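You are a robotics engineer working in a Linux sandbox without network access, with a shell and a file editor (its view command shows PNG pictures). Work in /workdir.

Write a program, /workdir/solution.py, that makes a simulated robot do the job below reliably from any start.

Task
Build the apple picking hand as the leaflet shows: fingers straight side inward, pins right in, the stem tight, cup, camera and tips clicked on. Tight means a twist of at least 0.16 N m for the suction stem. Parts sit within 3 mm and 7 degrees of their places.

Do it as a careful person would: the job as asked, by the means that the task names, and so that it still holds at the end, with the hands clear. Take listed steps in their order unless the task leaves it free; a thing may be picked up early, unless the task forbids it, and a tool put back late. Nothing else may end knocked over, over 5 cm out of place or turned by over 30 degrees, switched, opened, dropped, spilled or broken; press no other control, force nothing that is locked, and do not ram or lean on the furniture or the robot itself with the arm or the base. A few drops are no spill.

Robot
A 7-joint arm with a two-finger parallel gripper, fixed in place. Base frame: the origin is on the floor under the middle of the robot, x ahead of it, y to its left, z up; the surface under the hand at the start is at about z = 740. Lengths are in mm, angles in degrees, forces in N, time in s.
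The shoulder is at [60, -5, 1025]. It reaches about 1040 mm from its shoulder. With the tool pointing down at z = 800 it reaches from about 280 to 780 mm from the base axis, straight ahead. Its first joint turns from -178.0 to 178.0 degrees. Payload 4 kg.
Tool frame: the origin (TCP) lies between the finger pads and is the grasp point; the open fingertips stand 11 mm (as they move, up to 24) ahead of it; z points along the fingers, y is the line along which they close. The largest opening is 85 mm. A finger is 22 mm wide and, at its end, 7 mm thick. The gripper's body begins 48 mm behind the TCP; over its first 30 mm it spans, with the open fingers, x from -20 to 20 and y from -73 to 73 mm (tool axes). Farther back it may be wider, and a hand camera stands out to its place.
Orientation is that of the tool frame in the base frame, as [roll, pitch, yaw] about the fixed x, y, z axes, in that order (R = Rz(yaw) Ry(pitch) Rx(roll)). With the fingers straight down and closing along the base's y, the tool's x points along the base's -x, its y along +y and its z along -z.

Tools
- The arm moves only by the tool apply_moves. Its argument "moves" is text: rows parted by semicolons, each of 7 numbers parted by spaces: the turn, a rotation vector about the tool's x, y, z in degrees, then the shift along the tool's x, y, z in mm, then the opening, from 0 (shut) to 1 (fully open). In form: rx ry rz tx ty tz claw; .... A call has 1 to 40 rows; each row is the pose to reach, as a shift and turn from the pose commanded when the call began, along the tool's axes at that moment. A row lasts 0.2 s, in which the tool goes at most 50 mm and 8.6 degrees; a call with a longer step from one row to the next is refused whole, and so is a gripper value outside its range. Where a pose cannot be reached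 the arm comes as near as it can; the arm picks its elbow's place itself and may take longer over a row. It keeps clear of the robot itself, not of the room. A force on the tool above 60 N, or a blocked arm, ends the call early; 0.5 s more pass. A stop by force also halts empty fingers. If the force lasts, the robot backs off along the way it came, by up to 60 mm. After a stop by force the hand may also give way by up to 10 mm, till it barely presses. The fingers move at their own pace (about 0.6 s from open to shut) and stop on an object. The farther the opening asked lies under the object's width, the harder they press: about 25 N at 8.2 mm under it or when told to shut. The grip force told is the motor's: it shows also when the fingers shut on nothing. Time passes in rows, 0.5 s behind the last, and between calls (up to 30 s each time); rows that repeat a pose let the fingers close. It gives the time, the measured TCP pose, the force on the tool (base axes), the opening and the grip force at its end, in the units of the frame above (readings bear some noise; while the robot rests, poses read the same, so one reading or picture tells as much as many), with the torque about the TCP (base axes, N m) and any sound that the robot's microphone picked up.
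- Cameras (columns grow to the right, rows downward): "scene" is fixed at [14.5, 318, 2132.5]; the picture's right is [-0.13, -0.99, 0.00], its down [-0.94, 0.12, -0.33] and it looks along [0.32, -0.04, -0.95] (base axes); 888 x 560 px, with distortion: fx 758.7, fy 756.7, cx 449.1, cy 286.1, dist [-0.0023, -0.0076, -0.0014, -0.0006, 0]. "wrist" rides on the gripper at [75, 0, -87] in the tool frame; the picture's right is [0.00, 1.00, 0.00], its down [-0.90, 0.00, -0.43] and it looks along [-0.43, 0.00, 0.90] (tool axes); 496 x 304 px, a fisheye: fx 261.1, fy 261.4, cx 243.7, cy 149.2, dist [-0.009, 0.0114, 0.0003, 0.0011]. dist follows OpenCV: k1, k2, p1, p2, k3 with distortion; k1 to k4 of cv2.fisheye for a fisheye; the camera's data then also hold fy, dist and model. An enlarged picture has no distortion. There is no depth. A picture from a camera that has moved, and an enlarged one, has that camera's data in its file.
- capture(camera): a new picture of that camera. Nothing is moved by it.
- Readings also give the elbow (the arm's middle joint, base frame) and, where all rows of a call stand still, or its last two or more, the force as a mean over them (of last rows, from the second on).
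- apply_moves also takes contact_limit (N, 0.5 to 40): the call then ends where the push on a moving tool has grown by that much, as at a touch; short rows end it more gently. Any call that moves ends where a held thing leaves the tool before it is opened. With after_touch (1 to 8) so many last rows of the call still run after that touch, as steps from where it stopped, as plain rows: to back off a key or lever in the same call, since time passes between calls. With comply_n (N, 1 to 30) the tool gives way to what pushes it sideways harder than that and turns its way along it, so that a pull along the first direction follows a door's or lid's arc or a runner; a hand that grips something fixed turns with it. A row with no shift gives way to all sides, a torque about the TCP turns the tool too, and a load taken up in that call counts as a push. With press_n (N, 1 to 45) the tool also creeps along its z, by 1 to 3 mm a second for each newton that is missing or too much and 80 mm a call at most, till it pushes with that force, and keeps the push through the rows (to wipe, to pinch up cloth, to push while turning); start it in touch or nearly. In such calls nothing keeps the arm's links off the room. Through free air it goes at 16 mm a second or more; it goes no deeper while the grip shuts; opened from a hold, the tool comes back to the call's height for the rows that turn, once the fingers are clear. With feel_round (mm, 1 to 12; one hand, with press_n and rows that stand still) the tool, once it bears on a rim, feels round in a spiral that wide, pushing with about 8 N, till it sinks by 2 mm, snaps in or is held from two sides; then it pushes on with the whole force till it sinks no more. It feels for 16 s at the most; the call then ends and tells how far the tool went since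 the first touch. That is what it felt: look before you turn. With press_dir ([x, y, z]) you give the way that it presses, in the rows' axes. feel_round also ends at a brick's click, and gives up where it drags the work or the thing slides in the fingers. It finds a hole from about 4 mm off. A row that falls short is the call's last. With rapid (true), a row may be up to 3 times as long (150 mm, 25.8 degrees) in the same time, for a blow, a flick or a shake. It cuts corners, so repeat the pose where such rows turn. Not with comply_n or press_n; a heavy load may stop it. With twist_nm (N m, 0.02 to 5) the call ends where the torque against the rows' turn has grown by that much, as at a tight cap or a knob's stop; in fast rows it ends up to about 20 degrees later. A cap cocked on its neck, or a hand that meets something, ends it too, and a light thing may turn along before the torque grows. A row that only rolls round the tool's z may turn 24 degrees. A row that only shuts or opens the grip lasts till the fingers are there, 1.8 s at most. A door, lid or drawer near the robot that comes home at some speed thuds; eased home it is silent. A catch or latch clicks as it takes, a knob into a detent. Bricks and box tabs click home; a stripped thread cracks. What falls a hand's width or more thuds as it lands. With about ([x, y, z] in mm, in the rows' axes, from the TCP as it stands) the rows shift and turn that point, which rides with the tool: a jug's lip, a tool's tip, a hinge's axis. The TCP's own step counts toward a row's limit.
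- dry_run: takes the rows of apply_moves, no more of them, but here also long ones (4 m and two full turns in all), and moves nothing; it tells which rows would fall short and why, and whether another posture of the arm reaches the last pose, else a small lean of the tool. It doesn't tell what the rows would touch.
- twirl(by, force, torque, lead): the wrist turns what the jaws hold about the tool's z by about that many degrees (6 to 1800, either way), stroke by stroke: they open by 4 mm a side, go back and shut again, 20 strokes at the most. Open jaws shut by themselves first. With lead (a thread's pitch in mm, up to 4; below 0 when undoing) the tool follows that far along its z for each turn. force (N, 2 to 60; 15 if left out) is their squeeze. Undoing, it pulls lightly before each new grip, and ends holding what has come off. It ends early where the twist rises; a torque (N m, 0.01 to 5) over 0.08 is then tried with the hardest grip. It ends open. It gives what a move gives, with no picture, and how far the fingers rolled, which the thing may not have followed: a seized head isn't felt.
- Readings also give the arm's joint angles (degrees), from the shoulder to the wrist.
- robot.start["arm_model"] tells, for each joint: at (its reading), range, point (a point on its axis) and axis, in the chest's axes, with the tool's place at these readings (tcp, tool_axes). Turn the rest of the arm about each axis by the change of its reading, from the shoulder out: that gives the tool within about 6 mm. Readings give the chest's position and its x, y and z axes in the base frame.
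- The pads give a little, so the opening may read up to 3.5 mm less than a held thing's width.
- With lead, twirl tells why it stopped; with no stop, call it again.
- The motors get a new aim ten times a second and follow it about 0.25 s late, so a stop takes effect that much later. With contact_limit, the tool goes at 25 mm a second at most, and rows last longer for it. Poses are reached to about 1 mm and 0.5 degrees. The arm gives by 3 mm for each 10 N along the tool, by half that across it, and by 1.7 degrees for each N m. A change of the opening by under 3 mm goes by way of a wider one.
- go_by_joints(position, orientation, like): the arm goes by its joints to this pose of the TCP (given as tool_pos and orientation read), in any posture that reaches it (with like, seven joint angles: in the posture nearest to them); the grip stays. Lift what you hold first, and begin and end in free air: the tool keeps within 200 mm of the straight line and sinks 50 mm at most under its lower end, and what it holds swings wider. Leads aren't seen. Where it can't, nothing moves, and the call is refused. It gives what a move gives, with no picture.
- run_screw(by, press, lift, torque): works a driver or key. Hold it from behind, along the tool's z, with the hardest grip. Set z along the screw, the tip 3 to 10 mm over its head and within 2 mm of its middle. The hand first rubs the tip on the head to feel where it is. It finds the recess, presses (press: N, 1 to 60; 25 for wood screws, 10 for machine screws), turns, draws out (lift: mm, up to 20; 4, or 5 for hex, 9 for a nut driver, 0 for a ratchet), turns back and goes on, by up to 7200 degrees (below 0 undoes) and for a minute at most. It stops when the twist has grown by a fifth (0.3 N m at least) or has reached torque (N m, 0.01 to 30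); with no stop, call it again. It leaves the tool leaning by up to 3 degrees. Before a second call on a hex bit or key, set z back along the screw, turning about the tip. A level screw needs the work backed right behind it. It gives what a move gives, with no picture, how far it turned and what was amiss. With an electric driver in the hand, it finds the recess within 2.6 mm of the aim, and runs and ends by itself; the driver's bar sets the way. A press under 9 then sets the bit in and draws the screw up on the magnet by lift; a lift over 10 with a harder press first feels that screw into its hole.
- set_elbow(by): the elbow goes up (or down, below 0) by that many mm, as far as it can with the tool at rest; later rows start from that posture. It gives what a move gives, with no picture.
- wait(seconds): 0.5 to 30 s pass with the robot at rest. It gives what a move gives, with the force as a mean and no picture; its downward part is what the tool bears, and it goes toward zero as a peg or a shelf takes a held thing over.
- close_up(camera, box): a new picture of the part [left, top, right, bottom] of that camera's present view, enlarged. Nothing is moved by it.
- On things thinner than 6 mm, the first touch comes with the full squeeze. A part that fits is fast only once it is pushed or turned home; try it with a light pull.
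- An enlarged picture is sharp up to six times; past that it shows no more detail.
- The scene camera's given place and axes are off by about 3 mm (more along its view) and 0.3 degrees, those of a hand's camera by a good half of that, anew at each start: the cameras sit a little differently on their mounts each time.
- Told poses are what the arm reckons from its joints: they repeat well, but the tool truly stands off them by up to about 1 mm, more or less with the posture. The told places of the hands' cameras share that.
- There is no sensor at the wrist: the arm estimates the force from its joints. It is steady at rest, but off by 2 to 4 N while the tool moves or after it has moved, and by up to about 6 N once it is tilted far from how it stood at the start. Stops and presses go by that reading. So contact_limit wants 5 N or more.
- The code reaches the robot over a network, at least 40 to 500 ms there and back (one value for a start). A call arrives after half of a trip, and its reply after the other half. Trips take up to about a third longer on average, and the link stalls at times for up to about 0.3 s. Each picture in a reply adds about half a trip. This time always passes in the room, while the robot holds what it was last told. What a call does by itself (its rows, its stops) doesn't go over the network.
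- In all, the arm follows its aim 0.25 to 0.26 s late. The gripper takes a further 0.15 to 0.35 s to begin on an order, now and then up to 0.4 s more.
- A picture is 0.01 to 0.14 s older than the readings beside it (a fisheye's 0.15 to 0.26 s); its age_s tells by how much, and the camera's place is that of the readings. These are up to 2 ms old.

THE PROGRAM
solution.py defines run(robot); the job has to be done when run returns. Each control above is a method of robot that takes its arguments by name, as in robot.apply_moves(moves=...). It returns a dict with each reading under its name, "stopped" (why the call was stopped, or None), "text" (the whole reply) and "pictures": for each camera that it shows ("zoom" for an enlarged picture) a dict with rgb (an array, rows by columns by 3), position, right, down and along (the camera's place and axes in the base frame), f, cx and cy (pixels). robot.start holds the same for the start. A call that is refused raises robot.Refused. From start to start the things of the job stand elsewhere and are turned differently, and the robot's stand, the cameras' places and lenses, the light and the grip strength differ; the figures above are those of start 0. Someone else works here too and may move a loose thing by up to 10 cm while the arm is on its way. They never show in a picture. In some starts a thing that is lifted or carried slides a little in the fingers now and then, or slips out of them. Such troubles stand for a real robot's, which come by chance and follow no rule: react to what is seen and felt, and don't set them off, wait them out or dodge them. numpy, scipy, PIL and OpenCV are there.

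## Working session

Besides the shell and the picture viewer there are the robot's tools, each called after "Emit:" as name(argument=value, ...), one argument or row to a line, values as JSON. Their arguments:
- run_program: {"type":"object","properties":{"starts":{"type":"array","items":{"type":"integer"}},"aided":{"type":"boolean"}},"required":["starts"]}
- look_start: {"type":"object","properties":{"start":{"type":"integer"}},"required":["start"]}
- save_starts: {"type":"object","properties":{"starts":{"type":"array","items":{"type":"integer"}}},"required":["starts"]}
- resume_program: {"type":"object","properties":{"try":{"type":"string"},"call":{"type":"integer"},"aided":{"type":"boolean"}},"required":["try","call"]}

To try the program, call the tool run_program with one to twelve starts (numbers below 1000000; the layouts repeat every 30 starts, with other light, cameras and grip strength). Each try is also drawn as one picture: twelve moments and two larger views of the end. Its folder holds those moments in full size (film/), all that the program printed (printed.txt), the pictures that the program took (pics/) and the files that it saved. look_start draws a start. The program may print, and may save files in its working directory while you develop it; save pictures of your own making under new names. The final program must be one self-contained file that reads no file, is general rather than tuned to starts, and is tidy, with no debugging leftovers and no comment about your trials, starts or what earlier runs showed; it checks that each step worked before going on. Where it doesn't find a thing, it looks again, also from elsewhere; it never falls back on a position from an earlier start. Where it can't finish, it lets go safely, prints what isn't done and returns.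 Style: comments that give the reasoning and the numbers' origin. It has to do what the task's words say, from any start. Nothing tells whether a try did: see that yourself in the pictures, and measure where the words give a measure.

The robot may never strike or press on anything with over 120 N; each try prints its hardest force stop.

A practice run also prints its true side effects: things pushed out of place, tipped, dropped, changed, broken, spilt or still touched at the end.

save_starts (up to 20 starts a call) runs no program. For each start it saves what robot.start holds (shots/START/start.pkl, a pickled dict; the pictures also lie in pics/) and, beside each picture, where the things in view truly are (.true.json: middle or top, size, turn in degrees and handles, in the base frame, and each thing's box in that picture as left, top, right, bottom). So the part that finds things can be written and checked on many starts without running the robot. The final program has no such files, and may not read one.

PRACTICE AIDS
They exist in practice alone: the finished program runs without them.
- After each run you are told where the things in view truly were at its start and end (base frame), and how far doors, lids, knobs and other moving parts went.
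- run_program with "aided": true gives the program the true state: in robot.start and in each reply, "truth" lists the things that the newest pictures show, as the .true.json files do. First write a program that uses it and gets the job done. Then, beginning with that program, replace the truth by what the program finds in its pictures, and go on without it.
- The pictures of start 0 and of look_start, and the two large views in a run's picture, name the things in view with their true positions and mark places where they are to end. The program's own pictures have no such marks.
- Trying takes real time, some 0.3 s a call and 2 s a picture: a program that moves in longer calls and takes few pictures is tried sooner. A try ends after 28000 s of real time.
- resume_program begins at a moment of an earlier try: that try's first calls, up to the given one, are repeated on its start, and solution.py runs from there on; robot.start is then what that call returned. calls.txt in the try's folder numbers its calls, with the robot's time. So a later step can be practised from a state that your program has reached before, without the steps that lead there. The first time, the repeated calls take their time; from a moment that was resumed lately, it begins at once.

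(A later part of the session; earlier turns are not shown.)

View /workdir/pics/m.png

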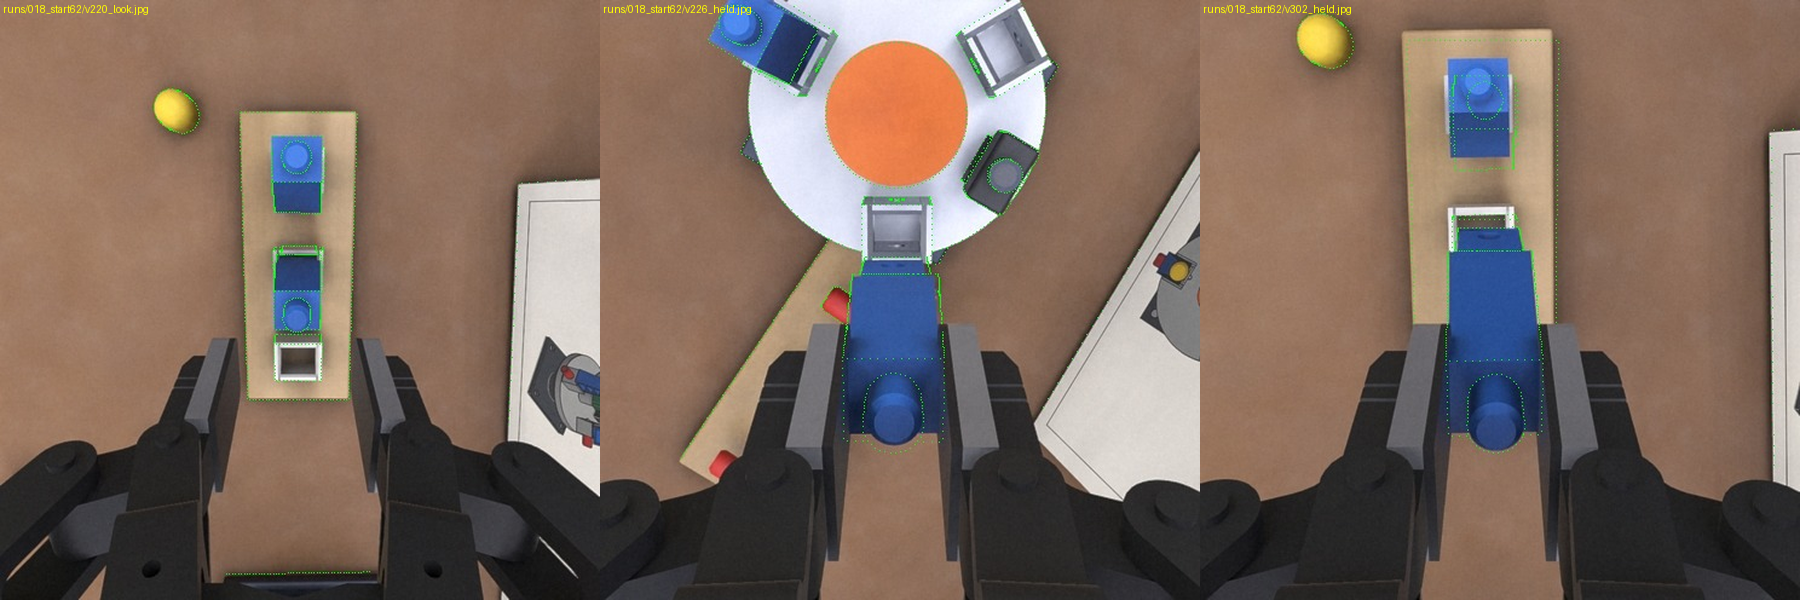

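```bash
cd /workdir/dev; wc -l src/*.py; cat src/10_geom.py src/20_models.py
```

```text
   222 src/10_geom.py
   165 src/20_models.py
   304 src/30_vision.py
   290 src/40_world.py
   236 src/50_arm.py
   247 src/60_plan.py
   554 src/70_task.py
  2018 total
import collections
import contextlib
import functools
import itertools

import cv2
import numpy as np
from scipy.spatial import ConvexHull
from scipy.spatial.transform import Rotation

# --------------------------------------------------------------------------------------
# Geometry. Poses are 4 x 4 matrices; lengths are in mm and angles in degrees.
# --------------------------------------------------------------------------------------
X, Y, Z = np.eye(3)


def unit(v):
    return v / (np.linalg.norm(v, axis=-1, keepdims=True) + 1e-18)


def dot(a, b):
    return (a * b).sum(axis=-1)


def wrap(angle):
    return (angle + 180.0) % 360.0 - 180.0


def heading(v):
    return np.degrees(np.arctan2(v[1], v[0]))


def angle_between(a, b):
    return np.degrees(np.arccos(np.clip(unit(a) @ unit(b), -1, 1)))


def shift(v):
    pose = np.eye(4)
    pose[:3, 3] = v
    return pose


def turn(rotvec):
    pose = np.eye(4)
    pose[:3, :3] = cv2.Rodrigues(np.radians(np.asarray(rotvec, float)))[0]
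    return pose


def turn_of(pose):
    return Rotation.from_matrix(pose[:3, :3]).as_rotvec(degrees=True)


def turn_about(point, rotvec):
    return shift(point) @ turn(rotvec) @ shift(-np.asarray(point))


def turn_onto(a, b):
    """The shortest turn that takes direction a to direction b."""
    return unit(np.cross(a, b) + 1e-9 * Y) * angle_between(a, b)


def frame(y, z, origin):
    pose = shift(origin)
    pose[:3, :3] = np.c_[np.cross(y, z), y, z]
    return pose


def inverse(pose):
    back = np.eye(4)
    back[:3, :3] = pose[:3, :3].T
    back[:3, 3] = -pose[:3, :3].T @ pose[:3, 3]
    return back


def place(pose, points):
    return np.asarray(points, float) @ pose[:3, :3].T + pose[:3, 3]


def apart(a, b):
    """The distance and the angle between two poses."""
    return np.linalg.norm(a[:3, 3] - b[:3, 3]), np.linalg.norm(turn_of(inverse(a) @ b))


def blend(a, b, t):
    """The pose a share t of the way from a to b."""
    pose = a @ turn(t * turn_of(inverse(a) @ b))
    pose[:3, 3] = (1 - t) * a[:3, 3] + t * b[:3, 3]
    return pose


def between(a, b, step, step_angle=7.0):
    """Poses along the straight way from a (left out) to b."""
    length, angle = apart(a, b)
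    count = int(max(length / step, angle / step_angle)) + 1
    return [blend(a, b, (k + 1) / count) for k in range(count)]


def grid(reach, step, u=X, v=Y):
    """Offsets that cover a square in the plane of u and v."""
    ticks = np.arange(-int(reach / step), int(reach / step) + 1) * step
    return (ticks[:, None, None] * u + ticks[None, :, None] * v).reshape(-1, 3)


def box(x, y, z):
    """Corners of a box; each side is a (low, high) pair or a half width."""
    spans = [(-s, s) if np.isscalar(s) else s for s in (x, y, z)]
    return np.array(list(itertools.product(*spans)), float)


def ring(radius, z, sides=36):
    a = np.arange(sides) * 2 * np.pi / sides
    return np.c_[radius * np.cos(a), radius * np.sin(a), np.full(sides, z)]


def outermost(points, way):
    """The middle of those points that lie farthest along a direction, give or take 1 mm."""
    return points[points @ way > (points @ way).max() - 1].mean(axis=0)


def lathe(*profile, sides=36):
    """Corners of a convex turned solid, from (radius, z) pairs."""
    return np.vstack([ring(radius, z, sides) for radius, z in profile])


class Shape:
    """A body made of convex solids: it tells its outline, what it hides and how near it is.

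    solids bear the body's colour. Those in trim are of another stuff and their edges count
    less. Those in plain only hide and obstruct. marks are closed lines on flat faces
    (points, face normal), such as the rim of a hole.
    """

    def __init__(self, solids, trim=(), plain=(), marks=(), spacing=1.2):
        self.solids = [np.asarray(s, float) for s in (*solids, *trim, *plain)]
        self.painted_corners = np.vstack(solids)
        self.corners = np.vstack(self.solids)
        self.middle = (self.corners.min(0) + self.corners.max(0)) / 2
        self.radius = np.linalg.norm(self.corners - self.middle, axis=1).max()
        planes, edges = [], []
        for k, solid in enumerate(self.solids):
            hull = ConvexHull(solid)
            planes.append(np.unique(np.round(hull.equations, 4), axis=0))
            normals = hull.equations[:, :3]
            for (a, corner), b in np.ndenumerate(hull.neighbors):
                if a < b and normals[a] @ normals[b] < 0.99999:
                    edges.append((*solid[np.delete(hull.simplices[a], corner)], normals[a], normals[b], k))
        for points, normal in marks:
            edges += [(a, b, normal, normal, 0) for a, b in zip(points, np.roll(points, 1, axis=0))]
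        self.planes = np.vstack(planes)
        self.first_plane = np.cumsum([0] + [len(p) for p in planes[:-1]])

        start, end, one, other, owner = map(np.array, zip(*edges))
        counts = np.maximum(1, np.round(np.linalg.norm(end - start, axis=1) / spacing)).astype(int)
        edge = np.repeat(np.arange(len(edges)), counts)
        share = np.concatenate([(np.arange(n) + 0.5) / n for n in counts])[:, None]
        self.points = start[edge] + share * (end - start)[edge]
        self.tangents = unit(end - start)[edge]
        self.faces = np.stack([one, other], axis=1)[edge]
        self.sharp = ((one * other).sum(axis=1) < 0.5)[edge] | (one == other).all(axis=1)[edge]
        self.painted, self.drawn = owner[edge] < len(solids), owner[edge] < len(solids) + len(trim)
        # Two convex solids can only meet along an edge of one of them, so a thinned set of edge
        # points serves to test for collisions.
        points = np.vstack([self.corners, self.points])
        self.probes = points[np.unique(np.round(points / 3.5), axis=0, return_index=True)[1]]

    def distance(self, points, within):
        """The least distance of the points from the body, up to within; below 0 inside it."""
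        low, high = self.corners.min(0) - within, self.corners.max(0) + within
        points = points[((points > low) & (points < high)).all(axis=1)]
        heights = points @ self.planes[:, :3].T + self.planes[:, 3]
        return np.maximum.reduceat(heights, self.first_plane, axis=1).min(initial=within)

    def hides(self, points, eye, grow=-0.08):
        """Whether the sight line from each point to the eye runs through one of the solids."""
        hidden = np.linalg.norm(np.cross(self.middle - eye, unit(points - eye)), axis=1) < self.radius + 3
        points = points[hidden]
        heights = points @ self.planes[:, :3].T + self.planes[:, 3] - grow
        rates = (eye - points) @ self.planes[:, :3].T
        rates[np.abs(rates) < 1e-9] = 1e-9
        crossing = -heights / rates
        enter = np.maximum.reduceat(np.where(rates < 0, crossing, 0), self.first_plane, axis=1)
        leave = np.minimum.reduceat(np.where(rates > 0, crossing, 1), self.first_plane, axis=1)
        hidden[hidden] = (np.maximum(enter, 0) < np.minimum(leave, 1)).any(axis=1)
        return hidden

    def outline(self, eye, most):
        """Indices of the edge points seen from eye, and for those on a rim the way out of the body."""
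        sight = unit(eye - self.points)
        facing = np.einsum('nkj,nj->nk', self.faces, sight)
        rim = (facing > 0).sum(axis=1) == 1
        pick = np.flatnonzero(self.drawn & (rim | (self.sharp & (facing > 0.1).all(axis=1))))
        pick = pick[::len(pick) // most + 1]
        pick = pick[~self.hides(self.points[pick], eye)]
        outward = unit(np.cross(self.tangents[pick], sight[pick]))
        side = np.sign(np.einsum('nkj,nj->n', self.faces[pick], outward)) * rim[pick]
        return pick, outward * side[:, None]


class Body:
    """A shape at a pose."""

    def __init__(self, shape, pose):
        self.shape, self.pose = shape, pose

    @property
    def middle(self):
        return place(self.pose, self.shape.middle)

    @property
    def heights(self):
        return place(self.pose, self.shape.corners)[:, 2]

    def hides(self, points, eye, grow):
        back = inverse(self.pose)
        return self.shape.hides(place(back, points), place(back, eye), grow)

    def touches(self, other, margin):
        if np.linalg.norm(self.middle - other.middle) > self.shape.radius + other.shape.radius + margin:
            return False
        across = inverse(other.pose) @ self.pose
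        return (other.shape.distance(place(across, self.shape.probes), margin) < margin
                or self.shape.distance(place(inverse(across), other.shape.probes), margin) < margin)


# --------------------------------------------------------------------------------------
# The kit and the hand. Sizes were measured in enlarged pictures taken from several sides.
# A part's own frame has its origin at the end that goes in first and z pointing back out.
# --------------------------------------------------------------------------------------
TABLE_Z = 740.0                         # as told; the palm's measured height then corrects it
DISC_HEIGHT = 52.0                      # the palm's disc top, its origin, over the table
FINGER_BEARINGS = (60, 180, 300)        # of the finger sockets, counted from the camera's socket
SLOT_OFFSETS = (-50, 0, 50)             # of the three slots along either rack
ROUND = range(0, 360, 15)               # turns about z that leave a round part the same
LINK = 57.15                            # the gripper's finger link, on whose arc the pads move


class Kind:
    """What is known of a sort of thing.

    downs: the directions, in its own frame, that can point at the table; the handiest first.
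    twins: turns about its z that leave it the same.
    grips: (turn of the grip's frame, width between the pads, lowest z for the pads); the pads
        close along that frame's y. Under that z they would foul the seat.
    hauls: more such grips, which only serve to fetch it out from where it has fallen.
    seats: its places in the palm's frame. depth: how far it goes in or on from the first touch.
    slots: for a rack, the poses of the parts that it holds, which are of the kind content.
    """

    def __init__(self, name, colour, shape, downs=(-Z,), twins=(0,), grips=(), hauls=(), seats=(),
                 depth=0.0, content=None, slots=()):
        self.name, self.colour, self.shape, self.grips, self.hauls = name, colour, shape, grips, hauls
        self.seats, self.depth, self.content, self.slots = seats, depth, content, slots
        self.round = twins is ROUND
        self.hue = 'cream' if colour == 'pale' else colour      # what sets it off from the palm
        self.twins = np.array([turn(Z * angle) for angle in twins])
        tilts = [turn(turn_onto(np.array(down, float), -Z)) for down in downs]
        self.rests = [shift(-Z * place(tilt, shape.corners)[:, 2].min()) @ tilt for tilt in tilts]


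@functools.lru_cache(maxsize=None)
def stocked(rack, numbers):
    """The shape of a rack with parts in the slots of these numbers, and those parts' coloured corners."""
    slots, part = [rack.slots[number] for number in numbers], rack.content.shape
    return (Shape(rack.shape.solids + [place(slot, solid) for slot in slots for solid in part.solids], spacing=2),
            np.vstack([place(slot, part.painted_corners) for slot in slots]))


def bevelled_box(x, y, low, high, bevel):
    inner = (low + bevel, high - bevel)
    return np.vstack([box(x, y - bevel, inner), box(x - bevel, y, inner),
                      box(x - bevel, y - bevel, (low, high))])


def hole(centre, normal, radius):
    return place(shift(centre) @ turn(turn_onto(Z, normal)), ring(radius, 0, 24)), normal


def end_to_end(length, angles=(0,)):
    """Grips with a pad on either end of a part, reaching 4 mm past its axis."""
    return [(shift(Z * length / 2) @ turn(Z * angle) @ turn(X * side), length, -4) for angle in angles for side in (90, -90)]


def palm_shape():
    sockets = [turn(Z * bearing) for bearing in FINGER_BEARINGS]
    disc, neck = lathe((60, -10), (60, 0), sides=72), lathe((10.5, 0), (10.5, 33))
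    pin_holes = [hole(place(socket, (radius, 0, 10)), side * socket[:3, 0], 3)
                 for socket in sockets for radius, side in ((34.6, -1), (57.4, 1))]
    return Shape([disc, neck] + [place(socket, box((34.6, 57.4), 13.4, (0, 25))) for socket in sockets],
                 trim=[box((36.6, 53.4), 10.4, (0, 12)), box(54.5, 54.5, (-DISC_HEIGHT, -45))],
                 plain=[lathe((22, -45), (22, -10), sides=12)],
                 marks=[hole(33 * Z, Z, 7.6)] + pin_holes, spacing=2)


def leaflet_shape():
    """A board 420 mm wide that leans back on a prop; the origin is under its lower edge."""
    board = [(152 * t + depth, side, 264 * t + 1)
             for t in np.linspace(0, 1, 9) for side in (-210, -70, 70, 210) for depth in (0, 3)]
    prop = [(x, side, z) for x, z in ((10, 0), (192, 0), (156, 255)) for side in (-200, 200)]
    return Shape([board], plain=[prop], spacing=5)


FILTER = Kind('air filter', 'pale', Shape([lathe((5, 0), (6, 1), (6, 25), (5, 26))]),
              downs=(-Z, X), twins=ROUND, grips=[(np.eye(4), 12, 17)], hauls=end_to_end(26),
              seats=[shift(19 * Z)], depth=14)
STEM = Kind('suction stem', 'green',
            Shape([lathe((16, 0), (16, 19.5), (13.9, 24.4)), lathe((4.45, 24.4), (4.45, 35), (3.5, 36))],
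                  marks=[hole(0 * Z, -Z, 11.5)]),
            downs=(-Z, X), twins=ROUND, grips=[(np.eye(4), 31, 5), (shift(20 * Z) @ turn(180 * Y), 31, 3)],
            hauls=end_to_end(36), seats=[shift(25 * Z)], depth=20)
CUP = Kind('suction cup', 'orange',
           Shape([lathe((12, 0), (12, 11)), lathe((12, 11), (17, 17), (13, 21)),
                  lathe((13, 21), (17, 25), (13, 29)), lathe((13, 29), (20, 38))]),
           downs=(-Z, (1, 0, -0.14), Z), twins=ROUND,
           grips=[(np.eye(4), 39, 24), (shift(38 * Z) @ turn(180 * Y), 35, 8)],
           hauls=end_to_end(38), seats=[shift(50 * Z)], depth=11)
CAMERA = Kind('camera', 'dark',
              Shape([bevelled_box(13.7, 8, 10, 30, 1.6)], trim=[lathe((6, 30), (6, 35)), box(6, 4, (0, 10))]),
              downs=(-Z, Y, X, Z), twins=(0, 180),
              grips=[(turn(90 * Z), 28, 15), (np.eye(4), 16, 15), (shift(35 * Z) @ turn(180 * Y), 16, 10)],
              hauls=end_to_end(35, (0, 90)), seats=[shift((45, 0, 2)) @ turn(90 * Z)], depth=10)
# A finger's straight side faces its -x, so these seats have it inward. Its second grip is across
# the straight and the sloped side, which meet at 10.7 degrees.
FINGER = Kind('finger', 'blue',
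              Shape([np.vstack([box((-7, 20), 11, (26, 26)), box(7, 8, (95, 95))]), box(7, 9, (0, 26)),
                     lathe((4.5, 95), (4.5, 104.5), (3, 106))]),
              downs=(-X, (1, 0, 0.19), (0, 1, 0.043), (0, -1, 0.043)),
              grips=[(turn(angle * Z), 18.4, 68) for angle in (0, 180)]
              + [(shift(8.9 * X) @ turn(-5.35 * Y) @ turn(angle * Z), 19, 68) for angle in (90, 270)],
              hauls=[(shift(26 * Z) @ turn(180 * Y) @ turn(angle * Z), 14 if angle % 180 else 18, 3)
                     for angle in (0, 90, 180, 270)],
              seats=[turn(Z * bearing) @ shift(46 * X) for bearing in FINGER_BEARINGS], depth=25)
PIN = Kind('pin', 'red',
           Shape([lathe((6.5, 26), (6.5, 41), (5.1, 43))], trim=[lathe((0.7, 0), (2.5, 3), (2.5, 26))]),
           downs=(X, Z), twins=ROUND, grips=[(np.eye(4), 13, 30), (shift(43 * Z) @ turn(180 * Y), 13, 5)],
           hauls=end_to_end(43),
           seats=[turn(Z * bearing) @ shift((31.4, 0, 10)) @ turn(90 * Y) for bearing in FINGER_BEARINGS],
           depth=26)
TIP = Kind('finger tip', 'yellow', Shape([lathe((9.5, 0), (9.5, 13.5), (8.95, 17.9), (6.5, 21.8), (3, 23.4))]),
           downs=(-Z, X), twins=ROUND, grips=[(np.eye(4), 19, 3), (shift(18 * Z) @ turn(180 * Y), 19, 3)],
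           hauls=end_to_end(23.4),
           seats=[seat @ shift(95 * Z) for seat in FINGER.seats], depth=11)
PARTS = (FILTER, STEM, CUP, CAMERA, FINGER, PIN, TIP)       # in the leaflet's order

PALM = Kind('palm', 'pale', palm_shape())
LEAFLET = Kind('leaflet', 'pale', leaflet_shape())
HOLDER = Kind('camera holder', None, Shape([box(25, 25, (0, 12)), box(10.4, 8.4, (12, 24))], spacing=2))
FINGER_RACK = Kind('finger rack', None,
                   Shape([box(80, 30, (0, 12))] + [box(10.8, 12.8, (12, 28)) + X * x for x in SLOT_OFFSETS],
                         spacing=2),
                   content=FINGER, depth=16,
                   slots=[shift((x, 0, 12)) @ turn(Z * angle) for angle in (0, 180) for x in SLOT_OFFSETS])
# The pins' heads hang down by 3 degrees in the play of their holes.
PIN_RACK = Kind('pin rack', None,
                Shape([box(30, 75, (0, 12))] + [box((1, 23), 12, (12, 44.2)) + Y * y for y in SLOT_OFFSETS],
                      spacing=2),
                content=PIN, depth=26, slots=[shift((25, y, 35)) @ turn(-93 * Y) for y in SLOT_OFFSETS])


def fingertip(opening):
    """How far the fingertips stand ahead of the TCP."""
    return np.sqrt(LINK ** 2 - (opening / 2 - 5.5) ** 2) - 31.3


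def link(a, b, radius, half_width):
    """A bar of the gripper between two joints, given by their (y, z) in the tool frame."""
    return np.array([(x, y + dy, z + dz) for y, z in (a, b) for dy, dz, _ in ring(radius, 0, 8)
                     for x in (-half_width, half_width)])


@functools.lru_cache(maxsize=200)
def jaws_shape(opening):
    inner, tip = opening / 2, fingertip(opening)
    corner = [(6 + 5 * np.cos(a), tip - 5 + 5 * np.sin(a)) for a in np.radians([0, 30, 60, 90])]
    pad = np.array([(side * x, y, z) for x, z in corner + [(11, tip - 37.5)]
                    for side in (-1, 1) for y in (inner, inner + 6.65)])
    knuckle, outer_joint = (inner + 7.5, tip - 46), (inner + 25.5, tip - 52)
    bones = [box(7.5, (inner + 6.5, inner + 13.5), (tip - 45, tip - 6)), link(knuckle, (13, -79), 7, 20),
             link(knuckle, outer_joint, 7, 14), link(outer_joint, (58, -66 - opening / 4), 8, 14)]
    body = np.vstack([box(17, 20, (-50, -50)), box(20, 42, (-85, -85))])
    mirror = np.array([1, -1, 1])
    return Shape([pad, pad * mirror], plain=bones + [bone * mirror for bone in bones] + [body], spacing=1.5)


# What rides behind the jaws, drawn 4 mm too large: the wrist, its fittings and the camera.
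WRIST = Shape([lathe((42, -85), (42, -140), sides=16), lathe((52, -140), (52, -365), sides=16),
               box((-58, -27), 20, (-127, -82)), box((60, 102), 16, (-123, -81)),
               box((30, 90), 16, (-142, -110)), box((28, 81), 49, (-172, -138))], spacing=6)
```

```bash
cd /workdir/dev; cat src/30_vision.py
```

```text
# --------------------------------------------------------------------------------------
# Seeing. Colour tells where to look for a thing; its pose comes from laying its shape's
# edges on the picture's edges, since the cameras give no depth.
# --------------------------------------------------------------------------------------
EDGE_FLOOR = 3.5        # grey levels per pixel: a weaker edge is lost in the pictures' grain
LIKELY = 0.35           # a match this good is kept clear of and worth a closer look
SURE = 0.6              # a match this good is the thing


def colour_masks(rgb):
    """Where each of the kit's colours shows. The brown table is the yardstick for light and cast."""
    smooth = cv2.GaussianBlur(rgb, (0, 0), 0.8).astype(np.float32) / 255
    hue, sat, val = cv2.split(cv2.cvtColor(smooth, cv2.COLOR_RGB2HSV))
    brown = (hue > 5) & (hue < 40) & (sat > 0.2) & (sat < 0.55) & (val > 0.15)
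    table_sat, table_val = (np.median(c[brown] if brown.any() else c) for c in (sat, val))
    colourless = ((hue > 170) & (hue < 330)) | (sat < 0.2) | (val < 0.3 * table_val)
    pale = (sat < 0.22) & (val > 0.75 * table_val)
    # Beside the palm, which then makes up most of what is pale, the filter is about 8 % warmer.
    warmth = (smooth[..., 0] + 0.02) / (smooth[..., 2] + 0.02)
    return {'yellow': (hue > 40) & (hue < 68) & (sat > 0.55) & (val > 0.1),
            'green': (hue > 118) & (hue < 175) & (sat > 0.4) & (val > 0.05),
            'blue': (hue > 200) & (hue < 240) & (sat > 0.5) & (val > 0.12),
            'red': ((hue > 335) | (hue < 6)) & (sat > 0.52) & (val > 0.12),
            'orange': (hue > 8) & (hue < 32) & (sat > table_sat + 0.17) & (val > 0.2),
            'brown': ((hue < 50) | (hue > 330)) & (sat > 0.1),
            'grey': sat < 0.22,
            'pale': pale,
            'cream': (sat < 0.25) & (val > 0.4 * table_val) & (warmth > 1.045 * np.median(np.append(warmth[pale], 1))),
            'dark': (val < 0.75 * table_val) & colourless & (sat < 0.55)}


def blobs(mask, bridge=5):
    """The patches of a mask as convex polygons, the largest first; gaps under bridge pixels don't part them."""
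    mask = cv2.morphologyEx(mask.astype(np.uint8), cv2.MORPH_OPEN, np.ones((3, 3), np.uint8))
    _, labels = cv2.connectedComponents(cv2.dilate(mask, np.ones((bridge, bridge), np.uint8)))
    groups = collections.defaultdict(list)
    for contour in cv2.findContours(mask, cv2.RETR_EXTERNAL, cv2.CHAIN_APPROX_SIMPLE)[0]:
        groups[labels[contour[0, 0, 1], contour[0, 0, 0]]].append(contour)
    hulls = [cv2.convexHull(np.vstack(group))[:, 0].astype(np.float32) for group in groups.values()]
    return sorted((hull for hull in hulls if cv2.contourArea(hull) > 8), key=cv2.contourArea, reverse=True)


def centroid(polygon):
    moments = cv2.moments(polygon)
    return np.float32([moments['m10'], moments['m01']]) / np.float32(moments['m00'] + 1e-9)


class View:
    """An enlarged picture, which has no distortion, and the pose of its camera."""

    def __init__(self, picture, pose, screens):
        self.rgb, self.pose = np.asarray(picture['rgb'], np.uint8), pose
        self.screens = screens          # the robot's own bodies, which hide things
        self.focal, self.centre = picture['f'], np.array([picture['cx'], picture['cy']])
        self.size = np.array(self.rgb.shape[1::-1])
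        self.smooth = cv2.GaussianBlur(self.rgb.astype(np.float32), (0, 0), 0.9)
        self.masks = colour_masks(self.rgb)
        # The edges' directions as doubled angles, so that light-to-dark and dark-to-light agree,
        # while grain averages out to nothing. Strong edges count no more than plain ones.
        gx, gy = (cv2.Sobel(self.smooth, -1, *order, scale=0.125) for order in ((1, 0), (0, 1)))
        doubled = np.dstack([(gx * gx - gy * gy).sum(axis=2), 2 * (gx * gy).sum(axis=2)])
        strength = (gx * gx + gy * gy).sum(axis=2, keepdims=True) + (1.5 * EDGE_FLOOR) ** 2
        self.grain = cv2.GaussianBlur(doubled / strength, (0, 0), 1.2)

    @property
    def eye(self):
        return self.pose[:3, 3]

    def project(self, points):
        local = (points - self.eye) @ self.pose[:3, :3]
        return self.centre + self.focal * local[..., :2] / np.maximum(local[..., 2:], 1.0)

    def cast(self, pixel, height):
        """The point at that height which shows at this pixel."""
        ray = self.pose[:3, :3] @ np.append((pixel - self.centre) / self.focal, 1)
        return self.eye + ray * (height - self.eye[2]) / min(ray[2], -0.05)

    def scale(self, point):
        """Pixels per mm at this point."""
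        return self.focal / np.linalg.norm(point - self.eye)

    def frames(self, pixels):
        return ((pixels > 3) & (pixels < self.size - 4)).all(axis=-1)

    def read(self, image, pixels):
        column, row = np.moveaxis(np.clip(pixels + 0.5, 0, self.size - 1).astype(int), -1, 0)
        return image[row, column]

    def hull(self, points):
        """The convex polygon of pixels that these points span, or None if they are behind the camera."""
        points = points[(points - self.eye) @ self.pose[:3, 2] > 15]
        return cv2.convexHull(self.project(points).astype(np.float32))[:, 0] if len(points) else None

    def cover(self, bodies, grow=3):
        """The pixels that these bodies take up when grown by so many mm."""
        canvas = np.zeros(self.rgb.shape[:2], np.uint8)
        for points in (place(body.pose, solid) for body in bodies for solid in body.shape.solids):
            hull = self.hull(points)
            if hull is not None:
                hull = np.round(hull).astype(np.int32)
                cv2.fillConvexPoly(canvas, hull, 1)
                cv2.polylines(canvas, [hull], True, 1, 1 + int(2 * grow * self.scale(points.mean(axis=0))))
        return canvas > 0

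    def lay_on(self, blob, corners, pose):
        """Shift a pose over the table till these corners of it show centred on the blob.

        Gives the share by which the two then overlap, and the new pose.
        """
        centre = place(pose, corners).mean(axis=0)
        target = self.cast(centroid(blob), centre[2])
        pose = shift(target - centre) @ pose
        hull = self.hull(place(pose, corners))
        if hull is not None:
            pose = shift(target - self.cast(centroid(hull), centre[2])) @ pose
        return self.overlap(blob, place(pose, corners)), pose

    def overlap(self, blob, points):
        hull = self.hull(points)
        if hull is None or len(hull) < 3:
            return 0.0
        shared = cv2.intersectConvexConvex(hull, blob)[0]
        return shared / (cv2.contourArea(blob) + cv2.contourArea(hull) - shared)

    def edges(self, body, others, most=900):
        return Edges(self, body, others, most)

    def sweep(self, shape, poses, offsets, others, colour=None):
        """Of all these poses with all these offsets, the one whose edges the picture shows best."""
        best, best_score = poses[0], -np.inf
        for pose in poses:
            edges = self.edges(Body(shape, pose), others, most=200)
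            pixels = self.project(edges.points + offsets[:, None])
            nx, ny = edges.normals.T
            doubled = np.c_[nx * nx - ny * ny, 2 * nx * ny]
            votes = (self.read(self.grain, pixels) * doubled).sum(axis=2)
            if colour:
                votes += 0.5 * edges.bounds(self.masks[colour], pixels)
            scores = (votes * self.frames(pixels)).sum(axis=1) / (len(edges.points) + 10)
            if scores.max() > best_score:
                best, best_score = shift(offsets[scores.argmax()]) @ pose, scores.max()
        return best

    def fit(self, body, others, play, axes=None, start=None, swell=0.01, also=()):
        """The pose that lays the body's edges on the picture's.

        play is how far it may be from its present pose: three shifts and three turns in the
        frame axes (if left out, the base's axes through its middle). The search begins at start.
        swell is by how many pixels blur may grow or shrink the outline, which in a small thing
        would else pass for a change of distance. also are more views that it has to agree with.
        """
        axes = shift(body.middle) if axes is None else axes
        pose = body.pose if start is None else start
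        # Neighbouring edge points err alike, so the play is made to weigh as much as four.
        stiffness = 4 / np.square([*play, swell])
        for reach in (max(5, round(1.6 * self.scale(body.middle))), 4, 3, 2, 2):
            seen = [view.edges(Body(body.shape, pose), others) for view in (self, *also)]
            rows = [(*edges.gaps(reach), edges.slopes(axes), edges.painted) for edges in seen if len(edges.points) >= 12]
            if not rows:
                break
            gaps, found, slopes, painted = map(np.concatenate, zip(*rows))
            moved = inverse(axes) @ pose @ inverse(body.pose) @ axes
            so_far, step = np.r_[moved[:3, 3], turn_of(moved), 0], np.zeros(7)
            for _ in range(10):
                misses = (gaps - slopes @ step) / max(reach / 4, 0.5)
                weighted = slopes.T * found * np.where(painted, 1, 0.3) / (1 + misses ** 2)
                step = np.linalg.solve(weighted @ slopes + np.diag(stiffness),
                                       weighted @ gaps - stiffness * so_far)
            pose = axes @ shift(step[:3]) @ turn(step[3:6]) @ inverse(axes) @ pose
        return pose

    def match(self, body, others, colour=None, way=None):
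        """From 0 to 1, how well the picture bears the body out: by its edges and its colour.

        With way, a direction, just those parts of its outline count that tell where along it it is.
        """
        edges = self.edges(body, others)
        if len(edges.points) < 12:
            return 0.0
        gaps, found = edges.gaps(3)
        weights = np.ones(len(gaps))
        if way is not None:
            weights = edges.border * dot(edges.normals, unit(self.project(edges.points + way) - edges.pixels)) ** 2 + 1e-3
        support = np.average(found & (np.abs(gaps) < max(1.2, 0.4 * self.scale(body.middle))), weights=weights)
        if colour is None or edges.border.sum() < 8:
            return support
        return np.sqrt(support * np.average(edges.bounds(self.masks[colour], edges.pixels), weights=weights * edges.border))


class Edges:
    """The points on a body's edges that a view should show, past the robot and the other bodies."""

    def __init__(self, view, body, others, most):
        shape, self.view, self.body = body.shape, view, body
        pick, outward = shape.outline(place(inverse(body.pose), view.eye), most)
        points = place(body.pose, shape.points[pick])
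        seen = view.frames(view.project(points))
        for other in (*view.screens, *others):
            if seen.any():
                seen[seen] = ~other.hides(points[seen], view.eye, grow=-0.3)
        self.share_seen = (seen & shape.painted[pick]).sum() / max(shape.painted[pick].sum(), 1)
        pick, self.points = pick[seen], points[seen]
        self.outward, self.painted = outward[seen] @ body.pose[:3, :3].T, shape.painted[pick]
        self.pixels = view.project(self.points)
        ahead = view.project(place(body.pose, shape.points[pick] + 0.1 * shape.tangents[pick]))
        self.along = unit(ahead - self.pixels)
        self.normals = self.along[:, ::-1] * (1, -1)

    def step_out(self):
        """A step that gets clear of an edge's blur, and of the shading at a round rim."""
        return self.outward * max(2.5 / self.view.scale(self.body.middle), 1.5)

    def border(self):
        """Which points lie on the border of the body's coloured patch."""
        outside = ~self.body.hides(self.beyond(self.points + self.step_out), self.view.eye, grow=0)
        return self.painted & self.outward.any(axis=1) & outside

    def beyond(self, points):
        return points + unit(points - self.view.eye) * 2 * self.body.shape.radius

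    def bounds(self, mask, pixels):
        """Whether each border point, if it showed at pixels, has the mask inside it and not outside."""
        step = self.view.project(self.points + self.step_out) - self.pixels
        return self.border & self.view.read(mask, pixels - step) & ~self.view.read(mask, pixels + step)

    def slopes(self, axes):
        """How many pixels each point goes along its normal as the body shifts, turns about axes or swells."""
        arms = self.points - axes[:3, 3]
        motions = [*axes[:3, :3].T, *(np.radians(np.cross(axis, arms)) for axis in axes[:3, :3].T),
                   self.outward / self.view.scale(self.body.middle)]
        return np.stack([dot(self.view.project(self.points + 0.01 * motion) - self.pixels, self.normals) / 0.01
                         for motion in motions], axis=1)

    def gaps(self, reach):
        """How many pixels along its normal each point is from an edge, and whether there is one."""
        ticks = np.arange(-reach - 1, reach + 1.01, 0.5)
        line = self.pixels[:, None] + ticks[:, None] * self.normals[:, None]
        profile = sum(cv2.remap(self.view.smooth, (line + aside * self.along[:, None]).astype(np.float32),
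                                None, cv2.INTER_CUBIC, borderMode=cv2.BORDER_REPLICATE)
                      for aside in (-1.5, 0, 1.5)) / 3
        slope = np.linalg.norm(profile[:, 2:] - profile[:, :-2], axis=2)
        before, here, after, ticks = slope[:, :-2], slope[:, 1:-1], slope[:, 2:], ticks[2:-2]
        peaks = (here > before) & (here >= after) & (here > EDGE_FLOOR)
        merit = peaks * np.minimum(here, 25) * np.exp(-0.5 * (ticks / reach) ** 2)
        at = np.arange(len(merit)), merit.argmax(axis=1)
        bend = np.minimum(before[at] - 2 * here[at] + after[at], -1e-3)
        return ticks[at[1]] + np.clip(0.25 * (before[at] - after[at]) / bend, -0.5, 0.5), peaks[at]


def triangulate(patches, heights):
    """Points where the sight lines through blobs meet, the surest first, each with its (view, blob) pairs.

    patches gives the blobs of each view; heights are those at which a thing can be.
    """
    meetings = []
    for first, seed in ((view, blob) for view in patches for blob in patches[view]):
        points = np.array([first.cast(centroid(seed), height) for height in heights])
        misses = {view: np.linalg.norm(view.project(points)[:, None] - [centroid(blob) for blob in found], axis=2)
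                  / view.scale(points[0]) for view, found in patches.items() if found}
        # A half-hidden finger's blob is 25 mm off its middle; anything farther is another thing.
        total = sum(np.minimum(miss.min(axis=1), 25) for miss in misses.values())
        at = total.argmin()
        pairs = [(view, patches[view][miss[at].argmin()]) for view, miss in misses.items() if miss[at].min() < 25]
        if len(pairs) > 1 and all(np.linalg.norm(points[at] - point) > 8 for _, point, _ in meetings):
            meetings.append((total[at], points[at], pairs))
    return [meeting[1:] for meeting in sorted(meetings, key=lambda meeting: meeting[0])]


def poses_by_outline(kind, point, pairs):
    """Poses near point, turned any way at all, in which a part fills the blobs of several views best.

    Each tangent of a blob spans a plane with the eye, which the body has to touch from inside.
    """
    normals, eyes = [], []
    for (view, blob), way in itertools.product(pairs, ring(1, 0, sides=24)[:, :2]):
        normals.append(view.pose[:3, :3] @ unit(np.append(way, -((blob - view.centre) @ way).max() / view.focal)))
        eyes.append(view.eye)
    normals, corners = np.array(normals), kind.shape.painted_corners
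    centre = corners.mean(axis=0)

    def settle(pose):
        for tolerance in np.geomspace(20, 1.5, 14):
            middle, points = place(pose, centre), place(pose, corners)
            touching = points[(points @ normals.T).argmax(axis=0)]
            beyond = dot(touching - eyes, normals)
            # Where it is partly hidden, a body may well reach beyond its blob.
            weights = 1 / (1 + (beyond / np.where(beyond > 0, tolerance, 2 * tolerance)) ** 2)
            slopes = np.c_[normals, np.radians(np.cross(touching - middle, normals))]
            step = np.linalg.solve(slopes.T * weights @ slopes + 0.02 * np.eye(6), -slopes.T * weights @ beyond)
            pose = shift(step[:3]) @ turn_about(middle, step[3:]) @ pose
        return weights.sum(), pose

    starts = Rotation.random(150, random_state=0).as_rotvec(degrees=True)
    poses = []
    for _, pose in sorted((settle(shift(point) @ turn(start) @ shift(-centre)) for start in starts),
                          key=lambda pair: -pair[0]):
        if all((angle_between(pose[:3, 2], other[:3, 2]) if kind.round else apart(pose, other)[1]) > 12
               for other in poses):
            poses.append(pose)
    return poses[:20]
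```

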